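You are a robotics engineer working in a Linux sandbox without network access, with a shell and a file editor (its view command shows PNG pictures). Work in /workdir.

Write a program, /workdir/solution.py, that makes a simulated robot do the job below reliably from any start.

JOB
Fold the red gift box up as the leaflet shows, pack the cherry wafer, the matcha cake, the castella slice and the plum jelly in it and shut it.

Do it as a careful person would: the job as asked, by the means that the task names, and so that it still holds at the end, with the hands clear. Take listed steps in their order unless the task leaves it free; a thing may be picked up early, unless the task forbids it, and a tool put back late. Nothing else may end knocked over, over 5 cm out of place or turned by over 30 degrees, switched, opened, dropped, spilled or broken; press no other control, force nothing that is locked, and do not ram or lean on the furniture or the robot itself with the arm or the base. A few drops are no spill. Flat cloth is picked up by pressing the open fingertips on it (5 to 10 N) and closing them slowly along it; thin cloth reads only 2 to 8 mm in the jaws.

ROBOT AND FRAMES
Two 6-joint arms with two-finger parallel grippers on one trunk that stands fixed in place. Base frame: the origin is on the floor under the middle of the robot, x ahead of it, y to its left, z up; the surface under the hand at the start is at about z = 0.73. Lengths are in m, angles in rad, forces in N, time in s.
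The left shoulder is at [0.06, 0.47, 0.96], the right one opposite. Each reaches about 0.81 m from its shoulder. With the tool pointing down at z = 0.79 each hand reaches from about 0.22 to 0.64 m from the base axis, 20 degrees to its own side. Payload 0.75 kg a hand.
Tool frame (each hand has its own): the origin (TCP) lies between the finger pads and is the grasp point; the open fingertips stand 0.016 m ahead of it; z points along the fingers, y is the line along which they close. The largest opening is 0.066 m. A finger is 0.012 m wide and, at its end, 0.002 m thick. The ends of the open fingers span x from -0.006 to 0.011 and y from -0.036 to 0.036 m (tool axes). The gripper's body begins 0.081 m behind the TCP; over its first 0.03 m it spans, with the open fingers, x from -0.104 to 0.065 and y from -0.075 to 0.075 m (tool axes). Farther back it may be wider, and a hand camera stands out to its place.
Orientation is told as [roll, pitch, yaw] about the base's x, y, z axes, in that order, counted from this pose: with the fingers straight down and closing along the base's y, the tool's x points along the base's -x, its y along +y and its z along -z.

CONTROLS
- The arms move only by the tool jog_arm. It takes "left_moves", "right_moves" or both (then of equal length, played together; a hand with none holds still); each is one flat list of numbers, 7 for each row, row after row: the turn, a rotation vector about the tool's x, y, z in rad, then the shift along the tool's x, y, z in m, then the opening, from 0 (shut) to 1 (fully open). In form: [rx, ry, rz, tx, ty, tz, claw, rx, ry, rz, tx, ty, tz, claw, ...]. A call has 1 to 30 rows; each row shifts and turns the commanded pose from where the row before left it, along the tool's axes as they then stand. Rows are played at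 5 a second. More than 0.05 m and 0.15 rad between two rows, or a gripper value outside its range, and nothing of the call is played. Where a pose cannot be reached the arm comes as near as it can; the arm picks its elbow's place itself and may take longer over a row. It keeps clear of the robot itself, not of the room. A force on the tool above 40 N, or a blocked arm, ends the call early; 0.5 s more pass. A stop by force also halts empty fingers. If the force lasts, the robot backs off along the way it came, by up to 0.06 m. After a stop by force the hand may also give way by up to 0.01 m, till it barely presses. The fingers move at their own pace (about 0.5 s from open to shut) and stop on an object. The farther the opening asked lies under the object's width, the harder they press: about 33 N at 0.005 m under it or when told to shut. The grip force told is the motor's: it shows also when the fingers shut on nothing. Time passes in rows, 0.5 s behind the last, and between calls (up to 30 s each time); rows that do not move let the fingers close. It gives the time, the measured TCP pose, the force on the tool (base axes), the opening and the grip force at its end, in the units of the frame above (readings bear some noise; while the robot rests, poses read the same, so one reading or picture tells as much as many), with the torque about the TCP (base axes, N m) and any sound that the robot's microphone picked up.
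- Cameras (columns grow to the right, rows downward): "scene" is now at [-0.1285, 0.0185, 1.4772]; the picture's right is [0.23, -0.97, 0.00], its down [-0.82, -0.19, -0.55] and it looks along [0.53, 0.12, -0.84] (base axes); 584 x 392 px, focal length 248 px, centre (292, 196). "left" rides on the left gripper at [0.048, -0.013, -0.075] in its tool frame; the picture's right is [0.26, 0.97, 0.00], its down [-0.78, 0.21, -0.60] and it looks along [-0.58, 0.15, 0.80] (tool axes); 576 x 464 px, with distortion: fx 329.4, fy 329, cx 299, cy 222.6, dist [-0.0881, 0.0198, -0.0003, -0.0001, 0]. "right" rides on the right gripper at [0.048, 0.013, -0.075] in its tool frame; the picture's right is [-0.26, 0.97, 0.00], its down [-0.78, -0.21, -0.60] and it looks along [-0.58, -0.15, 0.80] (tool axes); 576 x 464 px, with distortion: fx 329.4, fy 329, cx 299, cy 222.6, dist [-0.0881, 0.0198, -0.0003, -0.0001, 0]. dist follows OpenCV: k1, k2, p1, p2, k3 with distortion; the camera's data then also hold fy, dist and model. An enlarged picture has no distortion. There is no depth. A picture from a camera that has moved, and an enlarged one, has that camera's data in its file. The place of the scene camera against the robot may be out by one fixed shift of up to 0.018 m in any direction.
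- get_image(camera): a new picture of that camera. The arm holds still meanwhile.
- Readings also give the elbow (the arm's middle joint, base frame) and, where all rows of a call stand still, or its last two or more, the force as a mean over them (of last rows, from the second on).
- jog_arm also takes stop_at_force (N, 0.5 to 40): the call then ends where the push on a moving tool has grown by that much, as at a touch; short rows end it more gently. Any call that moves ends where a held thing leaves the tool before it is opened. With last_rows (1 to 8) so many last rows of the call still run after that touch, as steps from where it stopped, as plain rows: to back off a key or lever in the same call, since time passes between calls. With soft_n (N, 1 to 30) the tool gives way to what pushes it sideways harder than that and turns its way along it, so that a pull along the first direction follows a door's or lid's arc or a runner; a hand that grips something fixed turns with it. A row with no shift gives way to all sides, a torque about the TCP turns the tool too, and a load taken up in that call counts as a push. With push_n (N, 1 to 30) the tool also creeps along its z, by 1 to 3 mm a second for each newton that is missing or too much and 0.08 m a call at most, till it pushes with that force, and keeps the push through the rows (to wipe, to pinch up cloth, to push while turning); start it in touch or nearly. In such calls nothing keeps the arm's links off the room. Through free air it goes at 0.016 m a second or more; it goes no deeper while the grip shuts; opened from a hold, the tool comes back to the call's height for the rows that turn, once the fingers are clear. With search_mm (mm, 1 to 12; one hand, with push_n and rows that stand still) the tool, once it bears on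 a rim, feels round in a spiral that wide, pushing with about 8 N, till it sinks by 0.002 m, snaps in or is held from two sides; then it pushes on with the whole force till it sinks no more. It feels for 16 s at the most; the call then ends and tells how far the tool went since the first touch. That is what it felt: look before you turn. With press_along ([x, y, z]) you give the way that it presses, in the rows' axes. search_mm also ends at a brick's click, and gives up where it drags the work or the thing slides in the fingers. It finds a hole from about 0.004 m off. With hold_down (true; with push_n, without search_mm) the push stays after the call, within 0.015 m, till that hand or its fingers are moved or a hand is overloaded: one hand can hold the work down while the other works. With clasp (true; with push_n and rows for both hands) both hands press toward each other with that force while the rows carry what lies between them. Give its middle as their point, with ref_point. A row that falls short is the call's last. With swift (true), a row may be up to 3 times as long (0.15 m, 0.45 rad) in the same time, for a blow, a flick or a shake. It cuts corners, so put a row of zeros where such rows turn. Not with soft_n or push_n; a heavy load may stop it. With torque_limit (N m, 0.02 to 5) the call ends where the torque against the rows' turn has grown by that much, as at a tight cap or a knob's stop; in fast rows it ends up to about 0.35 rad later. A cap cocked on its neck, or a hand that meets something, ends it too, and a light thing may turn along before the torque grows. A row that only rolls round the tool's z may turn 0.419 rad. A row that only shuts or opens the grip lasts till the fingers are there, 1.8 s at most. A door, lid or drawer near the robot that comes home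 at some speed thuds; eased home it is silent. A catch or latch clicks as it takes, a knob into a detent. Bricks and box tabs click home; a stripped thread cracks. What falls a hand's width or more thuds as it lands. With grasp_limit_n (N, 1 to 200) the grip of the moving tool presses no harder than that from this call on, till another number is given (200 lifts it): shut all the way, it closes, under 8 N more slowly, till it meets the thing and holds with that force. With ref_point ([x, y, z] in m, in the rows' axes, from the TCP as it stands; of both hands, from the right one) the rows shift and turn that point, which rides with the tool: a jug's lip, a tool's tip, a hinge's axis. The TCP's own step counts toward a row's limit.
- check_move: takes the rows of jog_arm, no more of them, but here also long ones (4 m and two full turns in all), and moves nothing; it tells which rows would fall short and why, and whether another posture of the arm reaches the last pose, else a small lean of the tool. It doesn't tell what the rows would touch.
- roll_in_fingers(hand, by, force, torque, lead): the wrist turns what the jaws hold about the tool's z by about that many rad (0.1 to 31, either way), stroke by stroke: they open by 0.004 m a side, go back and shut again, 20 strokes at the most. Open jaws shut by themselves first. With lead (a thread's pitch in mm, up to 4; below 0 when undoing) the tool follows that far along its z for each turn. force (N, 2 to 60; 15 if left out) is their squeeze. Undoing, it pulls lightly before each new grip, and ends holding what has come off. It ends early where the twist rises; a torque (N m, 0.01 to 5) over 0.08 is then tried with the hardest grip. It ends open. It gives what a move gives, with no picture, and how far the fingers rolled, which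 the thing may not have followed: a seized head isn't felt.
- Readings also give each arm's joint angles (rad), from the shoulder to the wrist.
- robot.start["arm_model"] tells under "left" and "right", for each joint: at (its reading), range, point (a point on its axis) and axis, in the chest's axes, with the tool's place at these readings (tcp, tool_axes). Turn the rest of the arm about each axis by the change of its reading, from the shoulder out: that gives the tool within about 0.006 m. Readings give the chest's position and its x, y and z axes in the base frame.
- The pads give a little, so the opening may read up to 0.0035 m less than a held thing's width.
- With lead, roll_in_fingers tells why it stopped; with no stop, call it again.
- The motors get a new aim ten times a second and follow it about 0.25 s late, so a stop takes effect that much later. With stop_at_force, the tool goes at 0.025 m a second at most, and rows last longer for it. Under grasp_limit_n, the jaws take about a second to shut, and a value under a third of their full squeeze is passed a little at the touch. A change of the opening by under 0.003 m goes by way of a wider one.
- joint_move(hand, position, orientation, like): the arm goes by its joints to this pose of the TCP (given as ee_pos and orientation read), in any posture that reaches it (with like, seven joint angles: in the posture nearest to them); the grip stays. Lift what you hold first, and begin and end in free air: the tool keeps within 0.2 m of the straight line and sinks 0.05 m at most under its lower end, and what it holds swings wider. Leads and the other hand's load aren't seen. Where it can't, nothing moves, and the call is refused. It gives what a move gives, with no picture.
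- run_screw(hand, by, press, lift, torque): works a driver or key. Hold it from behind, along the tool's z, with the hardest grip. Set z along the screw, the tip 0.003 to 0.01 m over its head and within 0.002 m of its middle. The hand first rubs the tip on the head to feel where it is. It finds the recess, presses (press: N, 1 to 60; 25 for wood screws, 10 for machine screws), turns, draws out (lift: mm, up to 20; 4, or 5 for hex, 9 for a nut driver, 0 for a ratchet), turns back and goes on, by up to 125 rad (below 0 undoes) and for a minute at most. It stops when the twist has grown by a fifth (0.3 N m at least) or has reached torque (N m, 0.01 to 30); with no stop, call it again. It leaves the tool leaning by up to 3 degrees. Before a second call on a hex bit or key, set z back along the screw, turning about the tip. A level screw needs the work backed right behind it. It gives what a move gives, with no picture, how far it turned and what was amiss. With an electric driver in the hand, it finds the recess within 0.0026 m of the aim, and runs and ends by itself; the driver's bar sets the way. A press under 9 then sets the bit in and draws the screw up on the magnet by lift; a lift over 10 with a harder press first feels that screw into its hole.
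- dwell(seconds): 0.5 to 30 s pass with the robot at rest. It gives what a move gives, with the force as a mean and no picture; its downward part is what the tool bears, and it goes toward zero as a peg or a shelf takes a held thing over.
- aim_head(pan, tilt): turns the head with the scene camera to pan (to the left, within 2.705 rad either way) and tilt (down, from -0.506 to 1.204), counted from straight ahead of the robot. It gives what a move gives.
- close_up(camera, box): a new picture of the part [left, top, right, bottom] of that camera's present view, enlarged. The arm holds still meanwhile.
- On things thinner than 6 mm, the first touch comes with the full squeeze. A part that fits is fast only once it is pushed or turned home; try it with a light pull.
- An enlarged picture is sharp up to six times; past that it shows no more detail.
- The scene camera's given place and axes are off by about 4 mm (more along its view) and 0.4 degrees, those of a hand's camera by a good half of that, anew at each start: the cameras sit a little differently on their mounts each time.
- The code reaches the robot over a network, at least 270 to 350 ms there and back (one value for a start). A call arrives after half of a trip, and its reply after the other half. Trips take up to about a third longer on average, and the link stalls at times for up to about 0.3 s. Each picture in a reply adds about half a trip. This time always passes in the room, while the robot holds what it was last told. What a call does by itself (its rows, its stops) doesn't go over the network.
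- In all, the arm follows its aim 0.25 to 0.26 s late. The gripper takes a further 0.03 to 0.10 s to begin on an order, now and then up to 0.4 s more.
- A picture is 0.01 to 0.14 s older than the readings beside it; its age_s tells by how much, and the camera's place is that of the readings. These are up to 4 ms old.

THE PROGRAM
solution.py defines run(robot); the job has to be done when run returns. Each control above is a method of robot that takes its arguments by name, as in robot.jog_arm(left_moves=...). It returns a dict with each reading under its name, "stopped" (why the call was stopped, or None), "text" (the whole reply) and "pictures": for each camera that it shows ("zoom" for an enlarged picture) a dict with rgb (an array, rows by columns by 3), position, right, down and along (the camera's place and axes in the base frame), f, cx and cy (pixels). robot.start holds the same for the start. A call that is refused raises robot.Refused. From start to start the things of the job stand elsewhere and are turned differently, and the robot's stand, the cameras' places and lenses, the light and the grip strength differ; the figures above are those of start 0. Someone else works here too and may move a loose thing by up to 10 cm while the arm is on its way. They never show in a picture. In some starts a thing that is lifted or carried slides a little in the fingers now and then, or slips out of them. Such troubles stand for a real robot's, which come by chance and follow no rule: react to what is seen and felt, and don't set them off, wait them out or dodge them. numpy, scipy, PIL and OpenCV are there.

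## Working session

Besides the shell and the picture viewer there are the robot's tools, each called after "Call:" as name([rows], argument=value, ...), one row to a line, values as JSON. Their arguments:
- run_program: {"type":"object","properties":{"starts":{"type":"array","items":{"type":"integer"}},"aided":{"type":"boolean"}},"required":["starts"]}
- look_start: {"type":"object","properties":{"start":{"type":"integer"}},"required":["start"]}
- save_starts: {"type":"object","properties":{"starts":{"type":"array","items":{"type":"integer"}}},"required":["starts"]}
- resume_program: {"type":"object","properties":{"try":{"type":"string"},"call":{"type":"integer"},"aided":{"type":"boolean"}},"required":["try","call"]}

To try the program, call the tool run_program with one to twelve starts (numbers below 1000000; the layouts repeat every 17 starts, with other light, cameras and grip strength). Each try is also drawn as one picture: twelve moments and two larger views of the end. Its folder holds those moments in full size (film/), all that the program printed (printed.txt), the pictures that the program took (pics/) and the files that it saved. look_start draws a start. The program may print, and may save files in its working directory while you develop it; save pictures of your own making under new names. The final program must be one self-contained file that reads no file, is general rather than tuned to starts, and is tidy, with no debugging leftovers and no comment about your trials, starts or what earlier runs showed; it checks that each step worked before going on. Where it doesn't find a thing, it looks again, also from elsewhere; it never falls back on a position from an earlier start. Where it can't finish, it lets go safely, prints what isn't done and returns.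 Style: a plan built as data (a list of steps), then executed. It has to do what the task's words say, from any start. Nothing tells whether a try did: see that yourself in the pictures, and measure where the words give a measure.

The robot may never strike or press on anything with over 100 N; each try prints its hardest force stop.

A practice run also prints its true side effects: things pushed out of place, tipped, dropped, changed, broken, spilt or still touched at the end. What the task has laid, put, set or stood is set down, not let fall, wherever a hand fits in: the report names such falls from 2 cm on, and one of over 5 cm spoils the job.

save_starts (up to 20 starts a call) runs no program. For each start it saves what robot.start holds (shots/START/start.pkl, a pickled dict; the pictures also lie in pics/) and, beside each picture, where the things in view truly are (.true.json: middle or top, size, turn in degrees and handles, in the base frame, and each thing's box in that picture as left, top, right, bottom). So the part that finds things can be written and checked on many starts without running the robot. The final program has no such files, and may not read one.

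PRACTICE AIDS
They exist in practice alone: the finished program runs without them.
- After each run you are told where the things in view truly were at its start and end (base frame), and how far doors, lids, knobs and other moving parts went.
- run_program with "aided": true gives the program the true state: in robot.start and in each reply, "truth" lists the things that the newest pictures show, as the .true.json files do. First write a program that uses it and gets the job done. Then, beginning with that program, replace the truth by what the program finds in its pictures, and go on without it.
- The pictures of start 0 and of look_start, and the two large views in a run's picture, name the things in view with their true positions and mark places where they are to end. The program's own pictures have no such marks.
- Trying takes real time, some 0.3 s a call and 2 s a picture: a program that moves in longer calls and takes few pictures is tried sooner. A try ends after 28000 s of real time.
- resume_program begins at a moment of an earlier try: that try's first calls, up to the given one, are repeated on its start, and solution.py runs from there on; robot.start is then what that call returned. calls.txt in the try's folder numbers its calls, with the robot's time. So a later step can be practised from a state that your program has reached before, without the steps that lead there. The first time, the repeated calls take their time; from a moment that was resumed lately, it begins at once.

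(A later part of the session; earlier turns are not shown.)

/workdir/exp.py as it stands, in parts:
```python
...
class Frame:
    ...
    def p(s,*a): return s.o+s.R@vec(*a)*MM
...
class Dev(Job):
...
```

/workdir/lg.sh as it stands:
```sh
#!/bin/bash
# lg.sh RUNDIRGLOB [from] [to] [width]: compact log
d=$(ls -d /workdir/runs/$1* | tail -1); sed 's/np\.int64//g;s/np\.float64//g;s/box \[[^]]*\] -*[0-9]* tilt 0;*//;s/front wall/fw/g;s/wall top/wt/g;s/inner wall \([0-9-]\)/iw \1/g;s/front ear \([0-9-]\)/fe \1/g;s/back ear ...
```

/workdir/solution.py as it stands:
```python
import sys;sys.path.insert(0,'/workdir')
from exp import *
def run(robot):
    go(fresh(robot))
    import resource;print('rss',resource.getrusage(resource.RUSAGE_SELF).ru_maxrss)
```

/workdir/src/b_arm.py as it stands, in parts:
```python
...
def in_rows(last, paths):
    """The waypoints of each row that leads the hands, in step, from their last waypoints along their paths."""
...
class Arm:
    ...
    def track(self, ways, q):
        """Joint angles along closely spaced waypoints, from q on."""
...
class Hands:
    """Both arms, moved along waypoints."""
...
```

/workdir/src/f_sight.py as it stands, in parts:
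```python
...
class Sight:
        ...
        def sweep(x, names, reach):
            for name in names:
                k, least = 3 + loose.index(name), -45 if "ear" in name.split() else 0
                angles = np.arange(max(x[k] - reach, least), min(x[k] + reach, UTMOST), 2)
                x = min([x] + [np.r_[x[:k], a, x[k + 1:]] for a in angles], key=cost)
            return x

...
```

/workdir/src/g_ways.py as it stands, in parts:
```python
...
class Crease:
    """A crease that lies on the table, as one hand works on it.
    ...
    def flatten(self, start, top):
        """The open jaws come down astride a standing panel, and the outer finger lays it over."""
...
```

View /workdir/pics/s.png

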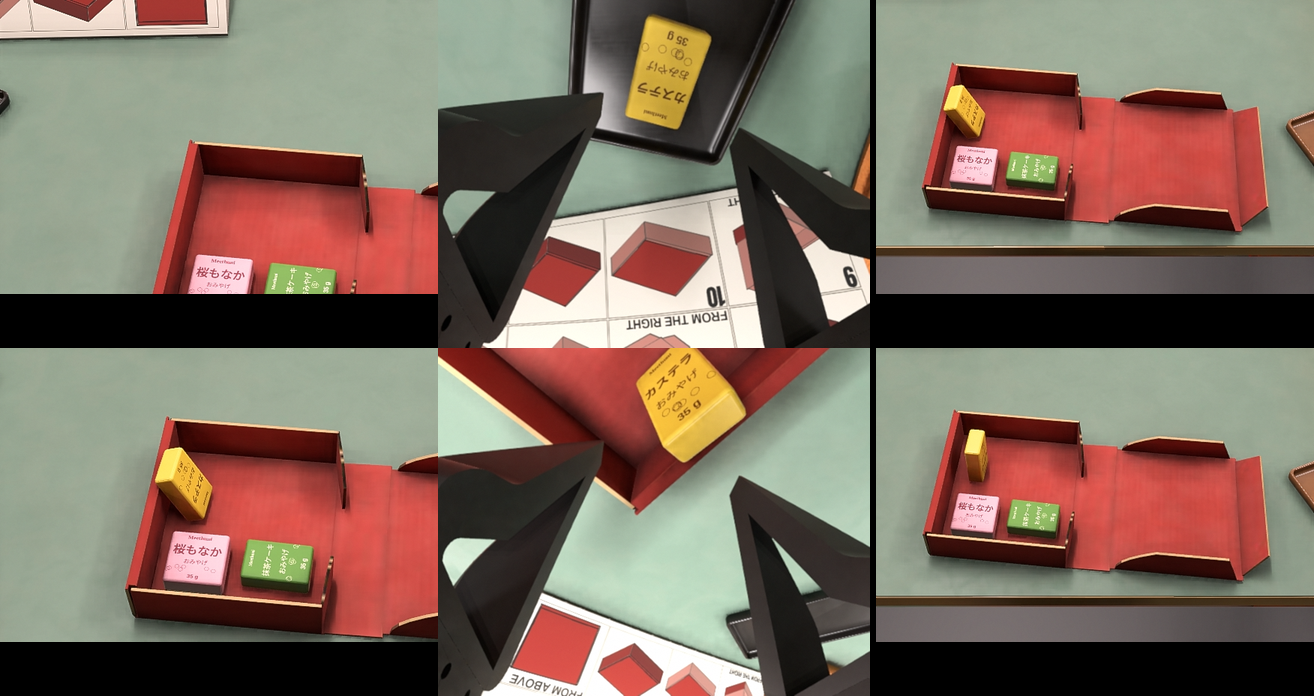

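```bash
cd /workdir; for s in 25 26 30; do echo == $s; ./lg.sh 079_start$s 1 999 125 | awk '/^== pack/{p=1} /^== raise/{p=0} p' | grep -v 'staged\|^LOC'; done; grep -h '^grip' runs/079*/log.txt | awk '{print $4,$6,$7,$8,$9,$10,$11}' | sed 's/box.*//' | tr '\n' ';'
```

```text
== 25
== pack the cherry wafer 1217 #432 wt 79; iw 100; Rbe 85.2 
 sweet cherry wafer (90, 180, 0) 0.2 0.91 0.97 [-2. -1. 0.] -2
grip 1238 #446 l lag [-0.7 2.1 -0.1] w51.4 wt 79; iw 100 
FAULT stopped in row 10 (left hand): the held thing left the tool; the commanded pose is now the measured one
 packed? cherry wafer 0.0 [-11. -43. 1.]
Could not yet pack the cherry wafer: a move ended early (stopped in row 10 (left hand): the held thing left the tool; the com
== pack the cherry wafer 1250 #455 wt 79; iw 100; Rbe 85.2 
 sweet cherry wafer (90, 180, 0) 0.1 0.9 0.95 [-3. -3. 0.] 1
grip 1271 #469 l lag [-0.7 1.7 -1.6] w54.1 wt 79; iw 100; Rbe 85.2 
leg 1275 #470 l lag [-0.7 0.1 -0.9] w52.7 wt 79; iw 100; Rbe 85.2; Lbe 82.9 
leg 1277 #471 l lag [-1.6 0. 0. ] w52.7 iw 100; wt 79; Rbe 85.2; Lbe 82.9 
 packed? cherry wafer 0.78 [ 1. -0. 1.]
== pack the matcha cake 1285 #476 wt 79; iw 100; Rbe 85.2 
 place 5.2 -> 0.2 [ 0.34 -0.12 10.001]
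 slide ('far side', -40, -1, -15, 'left') 0.1
 sweet matcha cake (0, 0, 20) 0.6 0.72 0.9 [-4. 2. 0.] 5
grip 1328 #498 r lag [ 1. -1.3 -0.7] w39.4 Lwing 95.3; wt 79; iw 100 
leg 1335 #499 r lag [-1.7 0.2 -1.2] w39.4 Rbe 85.2; wt 79; iw 100 
leg 1337 #500 r lag [-1.5 -2.8 4.9] w39.4 Rbe 85.2; iw 100; wt 79 
 packed? matcha cake 0.71 [ 0. -5. 1.]
== pack the castella slice 1347 #505 wt 79; iw 100; Lwing 95.3 
 sweet castella slice (0, 180, 0) 0.0 0.9 0.96 [-2. -2. 0.] -4
grip 1368 #520 l lag [-2.1 0.8 -1.9] w37.6 wt 79; iw 100; Lwing 95.3 
leg 1375 #521 l lag [-1. -0.3 0.7] w37.6 wt 79; iw 100; Rbe 85.2; Lwing 95.3 
leg 1377 #522 l lag [-1.3 -0.6 -0.5] w37.6 iw 100; wt 79; Rbe 85.2; Lwing 95.3 
 packed? castella slice 0.68 [ 2. -1. 1.]
== pack the plum jelly 1386 #527 wt 79; iw 100; Lwing 95.3 
 sweet plum jelly (270, 0, 20) 0.7 0.68 0.9 [-2. 1. 0.] 9
grip 1409 #540 r lag [ 0.4 -0.2 -1.1] w45.1 Lwing 95.3; wt 79 
leg 1413 #541 r lag [-2.5 0.3 -2.3] w45.1 Rbe 85.2; wt 79; iw 100; Lwing 95.3 
leg 1416 #542 r lag [-3.6 -1.9 0.8] w45.1 Rbe 85.2; iw 100; wt 79; Lwing 95.3 
 packed? plum jelly 0.69 [-3. -5. 1.]
== 26
== pack the cherry wafer 1293 #451 lid flap 51.5; Lwing 96.1; wt 80.1; iw 98.9 
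 sweet cherry wafer (90, 180, 0) 0.0 0.88 0.95 [-2. -1. 0.] 3
grip 1314 #464 l lag [-0.7 -1.7 -3. ] w51.4 wt 80.1; iw 98.9; lid flap 51.5 
leg 1318 #465 l lag [-0.9 -0.1 -0.8] w51.4 wt 80.1; iw 98.9 
leg 1321 #466 l lag [-1.3 -1.4 -0.9] w51.4 iw 98.9; wt 80.1 
 packed? cherry wafer 0.91 [-1. -1. 1.]
== pack the matcha cake 1330 #471 lid flap 51.5; Lwing 96.1; wt 80.1; iw 98.9 
 sweet matcha cake (0, 0, 0) 0.1 0.69 0.91 [-5. 2. 0.] -14
grip 1352 #484 r lag [-2.9 -0.2 -1.4] w39.5 lid flap 51.5; Lwing 96.1; wt 80.1; iw 98.9 
leg 1359 #485 r lag [-2.3 -0.4 -0.6] w39.5 wt 80.1; iw 98.9 
leg 1361 #486 r lag [-3.7 0.1 1.1] w39.5 iw 98.9; wt 80.1 
 packed? matcha cake 0.72 [-4. -2. 1.]
== pack the castella slice 1372 #491 lid flap 51.5; Lwing 96.1; wt 80.1; iw 98.9 
 sweet castella slice (0, 180, 0) 0.0 0.92 0.96 [-1. 0. 0.] 2
grip 1394 #504 l lag [-0.6 -0.5 -2.2] w37.4 lid flap 51.5; wt 80.1; iw 98.9; Lwing 96.1 
leg 1398 #505 l lag [-0.6 -0.7 -1.9] w37.4 wt 80.1; iw 98.9; Lwing 96.1 
leg 1400 #506 l lag [-1. -1.5 -0.2] w37.4 iw 98.9; wt 80.1; Lwing 96.1 
 packed? castella slice 0.7 [0. 0. 1.]
== pack the plum jelly 1409 #511 lid flap 51.5; Lwing 96.1; wt 80.1; iw 98.9 
 sweet plum jelly (90, 180, 0) 0.1 0.7 0.88 [-1. 2. 0.] 11
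grip 1432 #524 r lag [-1.6 -1.2 -2.2] w45.4 lid flap 51.5; Lwing 96.1; wt 80.1 
FAULT stopped in row 9 (right hand): the held thing left the tool; the commanded pose is now the measured one
 packed? plum jelly 0.0 [-41. 49. 1.]
Could not yet pack the plum jelly: a move ended early (stopped in row 9 (right hand): the held thing left the tool; the comma
== pack the plum jelly 1445 #533 lid flap 51.5; Lwing 96.1; wt 80.1; iw 98.9 
 sweet plum jelly (270, 0, 0) 0.1 0.72 0.93 [-5. 3. 0.] 12
grip 1469 #546 r lag [-2.1 -0.4 -1.6] w45.7 lid flap 51.5; Lwing 96.1; wt 80.1 
leg 1473 #547 r lag [-1.5 1.3 -0.8] w45.7 wt 80.1; iw 98.9; Lwing 96.1 
leg 1475 #548 r lag [-2.5 1.1 0.1] w45.7 iw 98.9; wt 80.1; Lwing 96.1 
 packed? plum jelly 0.72 [-4. 0. 1.]
== 30
== pack the cherry wafer 1289 #446 wt 92.5; iw 86.7 
 sweet cherry wafer (0, 0, 0) 0.0 0.89 0.91 [-1. -2. 0.] 3
grip 1311 #460 l lag [-5.4 -0.5 -2.1] w51.3 wt 92.5; iw 86.7 
leg 1315 #461 l lag [-3.6 -1.5 -2.1] w51.3 wt 92.5; iw 86.7 
leg 1318 #462 l lag [-2.5 0.1 0.1] w51.3 iw 86.7; wt 92.5 
 packed? cherry wafer 0.76 [5. 4. 1.]
== pack the matcha cake 1326 #467 wt 92.5; iw 86.7 
 sweet matcha cake (0, 0, 20) 0.7 0.74 0.93 [-4. 2. 0.] 6
grip 1348 #480 r lag [ 2.1 -2. 0. ] w39.3 Lwing 96.5; wt 92.5; iw 86.7 
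leg 1354 #481 r lag [-1.2 -1. 1.9] w39.3 wt 92.5; iw 86.7 
leg 1356 #482 r lag [-0.2 -2. 2.1] w39.3 iw 86.7; wt 92.5 
 packed? matcha cake 0.69 [-1. -2. 1.]
== pack the castella slice 1365 #487 wt 92.5; iw 86.7 
 sweet castella slice (0, 180, 0) 0.0 0.92 0.94 [ 0. -1. 0.] 1
grip 1387 #500 l lag [-4.3 -0.3 -1. ] w37.3 wt 92.5; iw 86.7 
leg 1391 #501 l lag [-4. 0.4 -1.3] w37.3 wt 92.5; iw 86.7; Lwing 96.5 
leg 1393 #502 l lag [-4.5 -0. 1. ] w37.3 iw 86.7; wt 92.5; Lwing 96.5 
 packed? castella slice 0.67 [-3. -3. 1.]
== pack the plum jelly 1402 #507 wt 92.5; iw 86.7 
 place 5.1 -> 0.1 [ 0.36 -0.06 5. ]
 slide ('far side', -40, -1, -15, 'left') 0.0
 sweet plum jelly (90, 180, -20) 0.4 0.66 0.77 [-6. 2. 0.] 10
grip 1453 #529 r lag [-0.2 -1.6 0.1] w0.0 wt 92.4 
nudged 1465 #537 r lag [ 0.1 -2.3 1.6] w11.9 wt 92.4 
 packed? plum jelly 0.0 [-42. 48. 1.]
Could not yet pack the plum jelly: the plum jelly lay so that the jaws could not take it.
== pack the plum jelly 1473 #543 wt 92.4; iw 86.8 
 sweet plum jelly (0, 0, 20) 0.4 0.67 0.91 [-5. 2. 0.] 8
grip 1495 #556 r lag [ 1.2 -2.7 0.4] w45.5 wt 92.4 
leg 1499 #557 r lag [-2.2 -0.6 0.6] w45.5 wt 92.4; iw 86.8 
leg 1501 #558 r lag [-0.5 -3.1 2.5] w45.5 iw 86.8; wt 92.4 
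 packed? plum jelly 0.69 [-1. -5. 1.]
l [-0.3 0.4 -2.4] w52.4 ;r [-3. -0.3 -1.5] w39.4 ;l [ 1.1 1.7 -3.3] w37.5 ;r [-2.3 0.9 -1.7] w45.2 ;l [-0.9 -0.5 -0.8] w51.3 ;r [-2.6 -1.3 -2.5] w39.3 ;l [ 1.1 1.3 -0.8] w37.4 ;r [-2.7 -0.7 -2.6] w45.4 ;l [-1.9 -0.7 0.5] w51.4 ;r [-0.8 1.3 -2.2] w39.6 ;l [-0.9 -0.7 0. ] w37.1 ;r [-1.5 3. -2.9] w45.6 ;l [-1. 0.9 -3.2] w51.5 ;r [-1.8 1. -1.8] w39.4 ;l [ 1.5 0.4 -1.1] w37.4 ;r [ 0.5 0.5 -1.3] w45.6 ;l [-0.1 1.3 -0.4] w51.3 ;r [-3.5 0.8 -0.9] w39.6 ;l [-0.7 2.9 -2.2] w37.5 ;r [-2. 2.3 0.5] w45.2 ;l [-0.7 2.1 -0.1] w51.4 ;l [-0.7 1.7 -1.6] w54.1 ;r [ 1. -1.3 -0.7] w39.4 ;l [-2.1 0.8 -1.9] w37.6 ;r [ 0.4 -0.2 -1.1] w45.1 ;l [-0.7 -1.7 -3. ] w51.4 ;r [-2.9 -0.2 -1.4] w39.5 ;l [-0.6 -0.5 -2.2] w37.4 ;r [-1.6 -1.2 -2.2] w45.4 ;r [-2.1 -0.4 -1.6] w45.7 ;l [-2.2 0.4 1.2] w51.5 ;r [-1.4 -0.7 -2.8] w39.6 ;l [-2.3 -0.8 1.4] w36.5 ;l [-5.4 -0.5 -2.1] w51.3 ;r [ 2.1 -2. 0. ] w39.3;l [-4.3 -0.3 -1. ] w37.3 ;r [-0.2 -1.6 0.1] w0.0 ;r [ 1.2 -2.7 0.4] w45.5 ;l [-2.8 0.8 -3.3] w51.9 ;r [-1.4 -1.4 -1.4] w39.5 ;l [-0.6 -1.3 -1.6] w37.6 ;r [-2.4 -0.8 -2.3] w45.2 ;
```

```bash
cd /workdir; for s in 18 19 20 21 22 24 25 26 28 30 31; do echo "== $s"; grep -A2 '^heaved' runs/079_start$s/log.txt | grep -v '^--' | sed 's/box \[[^]]*\] -*[0-9]* //;s/^LOC.*err/ /;s/w6[0-9.]*//;s/[LR]\(front\|back\) ear [0-9.-]*;*//g;s/  */ /g;s/#[0-9]*//' | cut -c1-105 | grep -v '^down'; done; ./lg.sh 079_start22 90 124 150
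```

```text
== 18
heaved 187  r lag [-1.5 -1.8 2. ] tilt 51; Lside 49.3; Rside 12.4; back wall 17.7 
 [-0.6 -0.1 -0. ] *ns 19-4
== 19
heaved 151  r lag [-35.9 2.3 -8.2] tilt 3; Lside 2.7; Llid wing 1.6 
 [-0.3 -0.7 0.2] *ns 10-3
heaved 203  r lag [-15.4 -1. -2. ] tilt 56; Lside 54; Rside 11.2; back wall 17.8 
 [-0.1 -0.7 0.3] *ns 22-4
== 20
heaved 182  r lag [-33.1 4. -9.9] tilt 2; Lside 2.1 
 [-0.8 -0.5 0.1] *ns 6-1
heaved 233  r lag [-7.1 -2.9 -2.5] tilt 53; Lside 51.1; Rside 11.1; back wall 19.2 
 [-0. -1.4 0.3] *ns 21-4 fs 6-1
== 21
heaved 152  r lag [-19.3 -1.3 -9.9] tilt 52; Rside 39.3; Lside 5.4; back wall -1.9 
 [-1.4 0.4 -0.1] *ns -0+0 fs 19+1
heaved 242  r lag [-36. 0.3 -4.8] tilt 51; Rside 44; back wall -2.1 
 [-1.4 0.5 0.1] *ns 0+0 fs 38-6
heaved 332  r lag [-31.1 1.9 -6.9] tilt 50; Lside 45.2; Rside 53.4; back wall 8.2 
 [-0.6 1.4 -0.3] *ns 13-2
heaved 384  r lag [-31.7 1.5 -7.6] tilt 51; Lside 46.5; Rside 49.7; back wall 8.5 
 [-1.1 0.4 -0.2] *ns 14+0
== 22
heaved 148  r lag [-34.1 6.6 -9. ] tilt 3; Lside 2.5 
 [-0.8 -0.3 0.2] *ns 9-2
heaved 199  r lag [-15.1 -0.1 -3.2] tilt 56; Rside 8.4; Lside 54.4; back wall 16.1 
 [-0.4 0. 0.2] *ns 22-4
== 24
heaved 186  l lag [-34.3 4.9 -9. ] tilt 2; Rside 1.7 
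 [-0.5 -0.5 0. ] *ns 9-3
heaved 237  l lag [-10.4 -1.7 -3.9] tilt 55; Rside 53.1; Lside 12.2; back wall 21.6 
 [-0.6 -0.2 0.1] wt 1-7 *ns 22-5
== 25
heaved 149  l lag [-31.4 4.4 -11.6] tilt 4; Rside 3.7; Rlid wing 1.6 
 [ 0. -0.4 0. ] *ns 7-1
heaved 200  l lag [-8. -0.4 -1.6] tilt 53; Rside 51.1; Lside 12; back wall 19.7 
 [ 0.8 -0.6 0.2] *ns 21-3 fs 6-2
== 26
heaved 187  l lag [-38. 0.8 -7.4] tilt 4; Rside 3.4; Rlid wing 1.6 
 [-0. -0.4 0. ] *ns 8-3
heaved 240  l lag [-18.4 0. -3.1] tilt 56; Rside 53.8; Lside 9.2; front wall 2.2; back wall 16.2 
 [0.8 0.1 0.1] *ns 22-6
== 28
heaved 185  l lag [-3.1 -2.9 3.3] tilt 51; Rside 49.8; Lside 12.2; back wall 17.9 
 [-1.1 -0.4 0.2] *ns 19-4
== 30
heaved 185  l lag [-3.1 -1.2 3.8] tilt 51; Rside 49.2; Lside 12.3; back wall 17.9 
 [-0.9 -0.2 0. ] lid 0-5 *ns 13-4
heaved 237  l lag [-11.6 -2.2 0. ] tilt 55; Rside 53.2; Lside 11.1; back wall 20 
 [-1.8 -0.3 -0. ] lid 0-3 *ns 22-2
== 31
heaved 154  r lag [-35.9 2.5 -7. ] tilt 0 
 [-0.7 0.4 -0. ] *ns -0-0
heaved 208  r lag [-34.4 1.3 -7.5] tilt 0 
 [-0.3 0.1 -0. ] *ns -0-1
heaved 261  r lag [-7. -0.5 2.2] tilt 53; Lside 51.7; Rside 12.5; back wall 20.1 
 [ 0.4 0.3 -0.1] *ns 21-4
== stand the near wing up 858 #300 wt 87.4; iw 91.7 
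 place 13.4 -> 0.2 [ 0.46 -0.02 -5. ]
 slide ('near side', 0, 1, -15, 'left') 0.0
LOC [459. -21. -5.] mis 0.001 err [-0.1 0.1 -0.1] 
 staged 0.0 [('near side', 0, -1, -15), (20, -1, -20)]
tipped 908 #314 r lag [ 3.2 -1.8 -0.6] w2.2 box [0.465, -0.024, 0.738] -5 tilt 3; iw 91.7; wt 87.4 
scoop 915 #317 l lag [-0.6 2.2 0.6] w0.1 box [0.464, -0.023, 0.733] -6 tilt 1; iw 91.7; wt 87.4 
LOC [461. -24. -6.] mis 0.001 err [-0. -0.4 0.1] *nw 1-0
Could not yet stand the near wing up: the left hand did not get under the near wing.
== stand the near wing up 932 #325 wt 87.4; iw 91.7 
 staged 0.0 [('near side', 0, -1, -15), (20, -1, -20)]
tipped 951 #330 r lag [-1.4 -0.3 1. ] w1.9 box [0.462, -0.025, 0.739] -6 tilt 4; iw 91.7; wt 87.4 
scoop 958 #333 l lag [-0.5 2.2 0.5] w0.0 box [0.465, -0.023, 0.733] -6 tilt 1; iw 91.8; wt 87.4 
LOC [462. -24. -6.] mis 0.002 err [0.1 0.4 0.3] *nw 1+0
Could not yet stand the near wing up: the left hand did not get under the near wing.
== stand the near wing up 976 #341 wt 87.4; iw 91.8 
 staged 0.0 [('near side', 0, -1, -15), (20, -1, -20)]
tipped 996 #346 r lag [2.1 0.7 1.2] w1.9 box [0.467, -0.026, 0.736] -6 tilt 3; iw 91.8; wt 87.4 
scoop 1003 #349 l lag [-2.2 4.1 -2.2] w7.0 box [0.468, -0.031, 0.732] -9 tilt 1; Lwing 7.8; iw 91.8; wt 87.4; back wall 4.3 
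LOC [465. -27. -6.] mis 0.002 err [-0.2 0.5 0. ] *nw 0+0
Could not yet stand the near wing up: the left hand did not get under the near wing.
== stand the near wing up 1025 #359 wt 87.3; iw 91.8 
 staged 0.0 [('near side', 0, -1, -15), (20, -1, -20)]
tipped 1044 #364 r lag [ 1.6 -0.3 0.2] w1.7 box [0.469, -0.028, 0.736] -6 tilt 3; iw 91.8; wt 87.3 
scoop 1051 #367 l lag [-2.1 3.3 -0.5] w6.7 Lwing 10.3; iw 91.8; wt 87.3; back wall 4.4 
LOC [468. -28. -7.] mis 0.002 err [-0.2 0.1 0.2] *nw -0+1
Could not yet stand the near wing up: the left hand did not get under the near wing.
== stand the near wing up 1071 #376 wt 87.3; iw 91.8 
 staged 0.0 [('near side', 0, -1, -15), (20, -1, -20)]
tipped 1091 #381 r lag [-1.2 0.1 -0.6] w1.6 box [0.471, -0.028, 0.737] -7 tilt 3; iw 91.8; wt 87.3 
scoop 1098 #384 l lag [-0.3 2.1 0.6] w7.6 Lwing 21; iw 91.8; wt 87.3 
free 1124 #393 l lag [-0.3 0.9 -1.5] w34.8 Lwing 62 
LOC [475. -28. -7.] mis 0.001 err [ 0.4 -0.3 0.5] *nw 62-0
== crease the near wing 1129 #396 wt 87.3; iw 91.9 
 place 10.1 -> 0.5 [ 0.34 -0.12 -30.002]
```

```bash
cd /workdir; sed -n 143,156p runs/079_start29/calls.txt; cat /tmp/pl2.py | head -30; cat > /tmp/off.py <<'E'
import sys,re;sys.path.insert(0,'/workdir')
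from exp import *
class Fake:
    Refused=KeyError
    def __init__(s): s.start=pickle.load(open('/workdir/shots/0/start.pkl','rb'));s.n=0
def load(a):
    d,n=a.split('/');p=glob.glob('/workdir/runs/%s'%d)[0]
    ns=sorted(int(q.split('/n')[-1][:-4]) for q in glob.glob(p+'/n*.pkl'));n=min(ns,key=lambda k:abs(k-int(n)))
    D=pickle.load(open(p+'/n%d.pkl'%n,'rb'));s=Dev.__new__(Dev);s.robot=Fake();s.hands=Hands(s.robot)
    for h in HANDS: vars(s.hands[h]).update(D[0][h])
    s.scene_error,s.box,s.off,s.room,s.locked,s.misfit=D[1:7];return s
E
python3 - <<'E'
import sys;sys.path.insert(0,'/tmp')
from off import *
s=load('079_start29/142');box=s.box;arm=s.hands['left']
print(arm.limits)
path=Crease(box,'near side','left',50,1,-30).flatten(box.angles['near side'],155)
first=path[0]
st=arm.sweep([first.but(p=vec(*first.p[:2], max(first.p[2], CLEAR - 0.03))),*path]);print(len(st));print(np.array([q for w,q in st])[-6:])
f=in_rows({'left':st[-1][0]},{'left':path})['left'];t=arm.track(f,st[-1][1]);print(len(t));print(np.array([q for w,q in t])[::2])
E
```

```text
143 412.6 s jog_arm
144 412.9 s close_up
145 415.8 s jog_arm
146 423.4 s jog_arm
147 430.6 s joint_move
148 432.0 s jog_arm
149 433.4 s jog_arm
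150 435.9 s jog_arm
151 443.0 s jog_arm
152 444.1 s jog_arm
153 447.4 s jog_arm
154 447.7 s get_image
155 448.2 s close_up
156 457.0 s jog_arm
import sys,time;sys.path.insert(0,'/workdir')
from exp import *
class R: pass
for run,n,k in(('071_start0',366,0),('071_start7',390,7),('071_start13',340,13)):
    r=R();r.start=pickle.load(open('/workdir/shots/%d/start.pkl'%k,'rb'))
    Dev.picture=lambda s,c:None
    s=resume(r,run,n)
    v=View(__import__('dev').load(sorted(glob.glob('/workdir/runs/%s/pics/*scene.png'%run),key=lambda p:abs(int(p.split('/')[-1][:3])-n))[0]));v.place,v.rot=nudged(v.told,s.scene_error)
    s.room=Room(v,[s.box.outline(n) for n in PANELS])
    front,lid=s.box.front_hand,s.box.lid_hand
    def build(box,*o): return Crease(box,'front wall',front,*o).roll(False)
    teams=[(Move(front,build,[25*side],BOTH,LEANS),Move(lid,topping,[-65*side],(10,25,40),(0,15,30),BOTH)) for side in BOTH]
    t=time.time();p=s.best_place(teams);print(s.box.place,time.time()-t)
    if p is not None: s.box=s.box.at(p)
    for t in teams: print(round(s.choose(t),2),[m.option for m in t])
[[-3.0543  3.0543]
 [-1.8151  1.2217]
 [ 0.0349  3.1067]
 [-3.0543  3.0543]
 [-1.8326  2.1991]
 [-3.0543  3.0543]]
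33
[[ 0.8596  0.1528  2.2922 -1.9511 -0.2289 -1.774 ]
 [ 0.8602  0.1971  2.2343 -2.0192 -0.2817 -1.8439]
 [ 0.8639  0.2418  2.1726 -2.0872 -0.3344 -1.9138]
 [ 0.8706  0.2868  2.1073 -2.1553 -0.3871 -1.9837]
 [ 0.8803  0.3319  2.0385 -2.2234 -0.4399 -2.0535]
 [ 0.8803  0.3319  2.0385 -2.2234 -0.4399 -2.0535]]
17
[[ 0.8801  0.3776  2.0469 -2.114  -0.4113 -2.1723]
 [ 0.8797  0.4526  2.0529 -1.9192 -0.3795 -2.3811]
 [ 0.8794  0.5084  2.0515 -1.7712 -0.3671 -2.5385]
 [ 0.8637  0.5326  1.999  -1.8541 -0.3814 -2.464 ]
 [ 0.8204  0.5928  1.8203 -2.2979 -0.5866 -1.9638]
 [ 0.7847  0.6909  1.62   -2.4663 -0.8438 -1.7165]
 [ 0.7596  0.7972  1.4304 -2.5254 -1.0446 -1.5882]
 [ 0.7515  0.8471  1.3559 -2.5361 -1.0681 -1.5767]
 [ 0.7459  0.8976  1.2976 -2.54   -1.0771 -1.5755]]
```

```bash
cd /workdir; ls runs/079_start30/pics | grep png | awk -F_ '$1>555 && $1<600' | tr '\n' ' '; sed -n 518,540p runs/079_start30/calls.txt | tr '\n' ';'; sed -n '/^class View/,/^def /p' src/c_vision.py | head -80
```

```text
560_scene.png 561_zoom.png 563_zoom.png 565_right.png 584_scene.png 585_zoom.png 586_zoom.png 587_scene.png 588_zoom.png 590_zoom.png 592_right.png 518 1429.9 s close_up;519 1437.3 s jog_arm;520 1437.7 s close_up;521 1439.1 s jog_arm;522 1439.5 s get_image;523 1441.3 s jog_arm;524 1442.5 s jog_arm;525 1443.8 s jog_arm;526 1444.9 s jog_arm;527 1446.0 s jog_arm;528 1447.0 s jog_arm;529 1452.6 s jog_arm;530 1455.8 s jog_arm;531 1456.9 s jog_arm;532 1458.2 s jog_arm;533 1459.5 s jog_arm;534 1460.5 s jog_arm;535 1461.6 s jog_arm;536 1462.9 s jog_arm;537 1464.7 s jog_arm;538 1466.4 s jog_arm;539 1468.3 s jog_arm;540 1473.2 s jog_arm;class View:
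    """A picture with its camera."""

    def __init__(self, picture):
        self.rgb = np.asarray(picture["rgb"])
        self.place = np.array(picture["position"], float)
        self.rot = Rotation.from_matrix(np.stack([picture[k] for k in ("right", "down", "along")], 1)).as_matrix()
        self.focal = vec(picture["f"], picture.get("fy", picture["f"]))
        self.centre = vec(picture["cx"], picture["cy"])
        self.dist = np.array(picture.get("dist", np.zeros(5)), float)
        self.told = (self.place, self.rot)
        self.size = vec(self.rgb.shape[1], self.rgb.shape[0])
        self.hidden = np.zeros(self.rgb.shape[:2], bool)
        rgb = cv2.GaussianBlur(self.rgb.astype(np.float32), (0, 0), 0.7)
        self.red = rgb[..., 0] - rgb[..., 1:].max(2)
        self.smooth = rgb

    def project(self, points, pose=None):
        place, rot = pose or (self.place, self.rot)
        local = (np.asarray(points) - place) @ rot
        flat = local[..., :2] / np.maximum(local[..., 2:], 1e-3)
        r2 = np.minimum((flat ** 2).sum(-1, keepdims=True), 3.0)
        return self.centre + self.focal * flat * (1 + self.dist[0] * r2 + self.dist[1] * r2 ** 2)

    def rays(self, pixels):
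        bent = (np.asarray(pixels, float) - self.centre) / self.focal
        flat = bent
        for _ in range(8):
            r2 = (flat ** 2).sum(-1, keepdims=True)
            flat = bent / (1 + self.dist[0] * r2 + self.dist[1] * r2 ** 2)
        return np.concatenate([flat, np.ones_like(flat[..., :1])], -1) @ self.rot.T

    def on_level(self, pixels, z):
        rays = self.rays(pixels)
        return self.place + rays * (z - self.place[2]) / rays[..., 2:]

    def sample(self, image, pixels, outside=np.nan):
        return map_coordinates(image, [pixels[..., 1] - 0.5, pixels[..., 0] - 0.5], order=1, cval=outside)

    def shows(self, pixels):
        inside = ((pixels > 2) & (pixels < self.size - 2)).all(-1)
        at = np.clip(pixels, 0, self.size - 1).astype(int)
        return inside & ~self.hidden[at[..., 1], at[..., 0]]

    def card(self):
        """Mask of what has the card's red."""
        r, g, b = np.moveaxis(self.smooth, 2, 0)
        return (self.red > np.maximum(0.27 * r, 11)) & (g - b < 0.3 * (r - b))


def nudged(pose, change):
```

```bash
cd /workdir; ls; wc -l src/*; cat build.py; cat exp.py
```

```text
__pycache__
build.py
dev.py
exp.py
fit0.py
fit1.py
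fit2.py
geo0.py
kin.py
lg.sh
pics
pr.sh
reach.py
room6.pkl
runs
servo.py
servo2.py
shots
sm.sh
solution.py
src
start0
tipcal.py
tipcal2.py
tipcal3.py
tipcal4.py
      0 src/__pycache__
     86 src/a_geometry.py
    348 src/b_arm.py
    261 src/c_vision.py
     92 src/d_calibrate.py
    125 src/e_robot.py
     85 src/f_box.py
    165 src/f_sight.py
    186 src/g_ways.py
    113 src/h_plan.py
    164 src/i_work.py
    302 src/j_steps.py
    152 src/k_pack.py
     92 src/l_run.py
   2171 total
import re,sys
ORDER='a_geometry b_arm c_vision d_calibrate e_robot f_box f_sight g_ways h_plan i_work j_steps k_pack l_run'.split()
DOC='''"""Folds the red gift box as its leaflet shows, packs the four sweets and shuts the lid.

The flat blank serves to calibrate both arms and all cameras. Then the steps of PLAN are carried out in turn; after each
one the box's drawing is fitted to a picture, and a step that has not worked is done again."""
'''
parts=[]
for n in ORDER:
    L=[l for l in open('/workdir/src/%s.py'%n).read().splitlines() if not l.rstrip().endswith('# DEV')]
    parts.append('\n'.join(L).strip('\n'))
out=DOC+'\n'+'\n\n\n'.join(parts)+'\n'
open(sys.argv[1] if len(sys.argv)>1 else '/workdir/solution.py','w').write(out)
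print(len(out.splitlines()),'lines; long:',[k+1 for k,l in enumerate(out.splitlines()) if len(l)>120])
import sys,pickle,glob;sys.path.insert(0,'/workdir/src')
from e_robot import *
np.set_printoptions(linewidth=200,suppress=True,precision=4)
def truth(T):
    if not T: return ''
    o=[]
    for t in T:
        n=t['name']
        if n=='red gift box': o.insert(0,'box %s %g tilt %g'%(t['centre'],t['yaw'],t['tilt']))
        elif 'now' in t and abs(t['now'])>1.5: o.append('%s %g'%(n[13:].replace('left ','L').replace('right ','R'),t['now']))
    return '; '.join(o)
def save(b,extra,name='state'):
    pickle.dump(({h:vars(b.hands[h]) for h in HANDS},b.scene_error,extra),open(name+'.pkl','wb'))
def restore(robot,path):
    b=Bench.__new__(Bench);b.robot=robot;b.hands=Hands(robot);b.scene=None
    A,b.scene_error,extra=pickle.load(open(path,'rb'))
    for h in HANDS:
        vars(b.hands[h]).update(A[h]);w=b.hands[h].way
        if not hasattr(w,'at'): w.at=TIP
    return b,extra
class Frame:
    def __init__(s,place): s.o=vec(place[0],place[1],TABLE);s.R=turn(UP*place[2])
    def p(s,*a): return s.o+s.R@vec(*a)*MM
    def d(s,*a): return s.R@vec(*a)
    def inv(s,p): return s.R.T@(p-s.o)/MM
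def rep(b,F,tag,pic=True,hands=HANDS):
    s=''
    for h in hands:
        a=b.hands[h];s+=' %s %s err %s f %s w %.1f|'%(h[0],np.round(F.inv(a.tip(a.way.at)[0]),1),np.round(F.inv(a.tip(a.way.at)[0])-F.inv(a.way.p),1),np.round(F.R.T@a.felt),a.width*1e3)
    T=b.hands.reply.get('truth')
    if pic:
        if b.scene is None: b.picture('scene')
        pix=b.scene.project(F.p(0,0,30) if pic in (True,1) else F.p(*pic));w=b.scene.size/4.5
        T=b.robot.close_up(camera='scene',box=[int(a) for a in(*(pix-w/2),*(pix+w/2))]).get('truth')
    print(tag,b.hands.reply['t'],s,truth(T),b.hands.heard);b.hands.heard=''
def ang(b,name):
    for t in b.hands.reply.get('truth') or []:
        if t['name']=='red gift box '+name: return t.get('now')
def boxpos(b):
    for t in b.hands.reply.get('truth') or []:
        if t['name']=='red gift box': return t['centre'],t['yaw']
def retruth(b,F,off):
    """frame from truth; off = calibrated minus true"""
    for t in b.hands.reply.get('truth') or []:
        if t['name']=='red gift box':
            G=Frame(vec(t['centre'][0],t['centre'][1],np.radians(t['yaw']))+off);F.o,F.R=G.o,G.R

from l_run import *
PIV={'left side':(-91.6,0),'right side':(91.6,0),'front wall':(0,-81.7),'back wall':(0,81.6),'lid':(0,129.4),'lid flap':(0,282.6)}
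def myname(n,side):
    n=n[13:].replace('lid wing','wing').replace('lid flap','flap')
    a,b=('near','far')[::side]
    return n.replace('left',a).replace('right',b)
def truebox(T,old,off=None):
    """Box from truth; off=(shift xy, dyaw, about xy)"""
    t=[t for t in T if t['name']=='red gift box']
    if not t: return None
    t=t[0];yaw=np.radians(t['yaw']);side=1 if np.cos(yaw)>0 else -1
    ang=dict(old.angles) if old else dict.fromkeys(PANELS,0.0)
    for k in T:
        if 'now' in k and k['name'].startswith('red gift box'): ang[myname(k['name'],side)]=k['now']
    x0=vec(t['centre'][0],side*t['centre'][1],side*wrap(yaw,np.pi))
    def res(x):
        B=Box(side,x,ang);r=[(x[:2]-x0[:2])*1e3,[np.degrees(x[2]-x0[2])]]
        for k in T:
            if k['name'][13:] in PIV and 'pivot' in k:
                n=myname(k['name'],side);rot,sh=B.frame(n)
                r.append((rot@vec(*PANELS[n][1],0)*MM+sh-k['pivot'])[:2]*1e3)
        return np.concatenate(r)
    x=solve(res,x0,1e-5,2)[0]
    if off is not None:
        p=vec(x[0],side*x[1],0);c=vec(*off[3:5],0);p=turn(UP*off[2])@(p-c)+c+vec(*off[:2],0)
        x=vec(p[0],side*p[1],x[2]+side*off[2])
    return Box(side,x,ang)
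class Count:
    def __init__(s,r,n=0): s.r=r;s.n=n;s.seen={};s.start=r.start;s.Refused=getattr(r,'Refused',Exception)
    def __getattr__(s,k):
        f=getattr(s.r,k)
        def g(**a):
            s.n+=1;r=f(**a);s.last=r
            for t in r.get('truth') or []:
                if 'now' in t and t['name'].startswith('red gift box'): s.seen[t['name']]=t['now']
            return r
        return g
def short(n): return ''.join(w[0] for w in n.split()) if ' ' in n else n
class Dev(Job):
    off=None;nh=0
    def saw(s,sight,box,loose,scanned):
        T=s.robot.last.get('truth');mis=sight.misfit(box);true=None
        o='LOC %s mis %.3f'%(np.round(box.place*(1e3,1e3,57.3)),mis)
        if T:
            if s.off is None:
                t=truebox(T,box);P=lambda b:vec(b.place[0],b.side*b.place[1],b.side*b.place[2]);s.off=np.r_[P(box)-P(t),P(t)[:2]]
            true=truebox(T,box.bent({myname(k,box.side):a for k,a in s.robot.seen.items()}),s.off)
        if true:
            o+=' err %s '%np.round((box.place-true.place)*(1e3,1e3,57.3),1)
            o+=' '.join('%s%s %.0f%+.0f'%('*'*(n in scanned),short(n),true.angles[n],box.angles[n]-true.angles[n]) for n in PANELS if n in scanned or abs(box.angles[n]-true.angles[n])>5 or abs(s.box.angles[n]-true.angles[n])>5)
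        else: o+=' '+' '.join('%s %.0f'%(short(n),box.angles[n]) for n in PANELS if n in scanned or abs(box.angles[n]-s.box.angles[n])>5)
        print(o)
        pickle.dump((s.robot.last['pictures']['zoom'],s.scene_error,s.box,true or box,scanned,loose),open('v%d.pkl'%s.robot.n,'wb'))
    def tr(s):
        T=s.hands.reply.get('truth') or []
        return truth([t for t in T if abs(t.get('now',99)-(s.box.angles[myname(t['name'],s.box.side)] if 'now' in t else 0))>1.2])
    def st(s,tag,*hands):
        if s.box is None: return
        o=''
        for h in hands:
            a=s.hands[h];o+=' %s lag %s w%.1f'%(h[0],np.round(s.box.basis.T@(a.tip(a.way.at)[0]-a.way.p)*1e3,1),a.width*1e3)
        r=s.hands.reply
        print(tag,round(r['t']),'#%d'%s.robot.n,o,s.tr(),s.hands.heard[s.nh:] if len(s.hands.heard)>=s.nh else s.hands.heard,r['stopped'] or '',[k for k in r if 'reach' in k] or '');s.nh=len(s.hands.heard)
        s.mark('n%d'%s.robot.n)
    def mark(s,name):
        pickle.dump(({h:vars(s.hands[h]) for h in HANDS},s.scene_error,s.box,s.off,s.room,s.locked,s.misfit),open(name+'.pkl','wb'))
def resume(robot,path,n=0):
    robot=Count(robot,n);s=Dev.__new__(Dev);s.robot=robot;s.hands=Hands(robot);s.scene=None
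    if not path.endswith('.pkl'): path=glob.glob('/workdir/runs/%s*'%path)[0][14:]+'/n%d.pkl'%n
    d=pickle.load(open('/workdir/runs/'+path,'rb'));s.scene_error=d[1]
    for h in HANDS:
        vars(s.hands[h]).update(d[0][h]);s.hands[h].doubtful=d[0][h].get('doubtful',False);w=s.hands[h].way
        if not hasattr(w,'at'): w.at=TIP
    if len(d)>=4:
        s.box,s.off=d[2:4]
        if len(d)>5: s.locked,s.misfit=d[5:7]
        if len(d)>4: s.room=d[4]
        else: s.room=pickle.load(open('/workdir/room6.pkl','rb'))
    else:
        s.box=Box(1,d[2]);s.off=np.r_[d[2]-vec(0.454,-0.016,np.radians(5.2)),0.454,-0.016]
    s.picture('scene');s.hands.reply=robot.start
    return s
    
def go(s,first=0,last=99):
    plan=[Step("find the box",Job.begin,(),(),None)]+PLAN
    if isinstance(first,str): first=[k for k,p in enumerate(plan) if first in p.words][0]
    if isinstance(last,str): last=[k for k,p in enumerate(plan) if last in p.words][0]
    import time
    for step in plan[first:last+1]:
        try: s.perform(step)
        except (Trouble,s.robot.Refused) as e:
            print('GAVE UP',step.words,e);s.retreat();return
    s.st('END cpu %.0f'%time.process_time())
def quiet(): sys.stdout=open('log.txt','w',buffering=1)
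def fresh(robot):
    quiet();return Dev(Count(robot))wc: src/__pycache__: Is a directory
```

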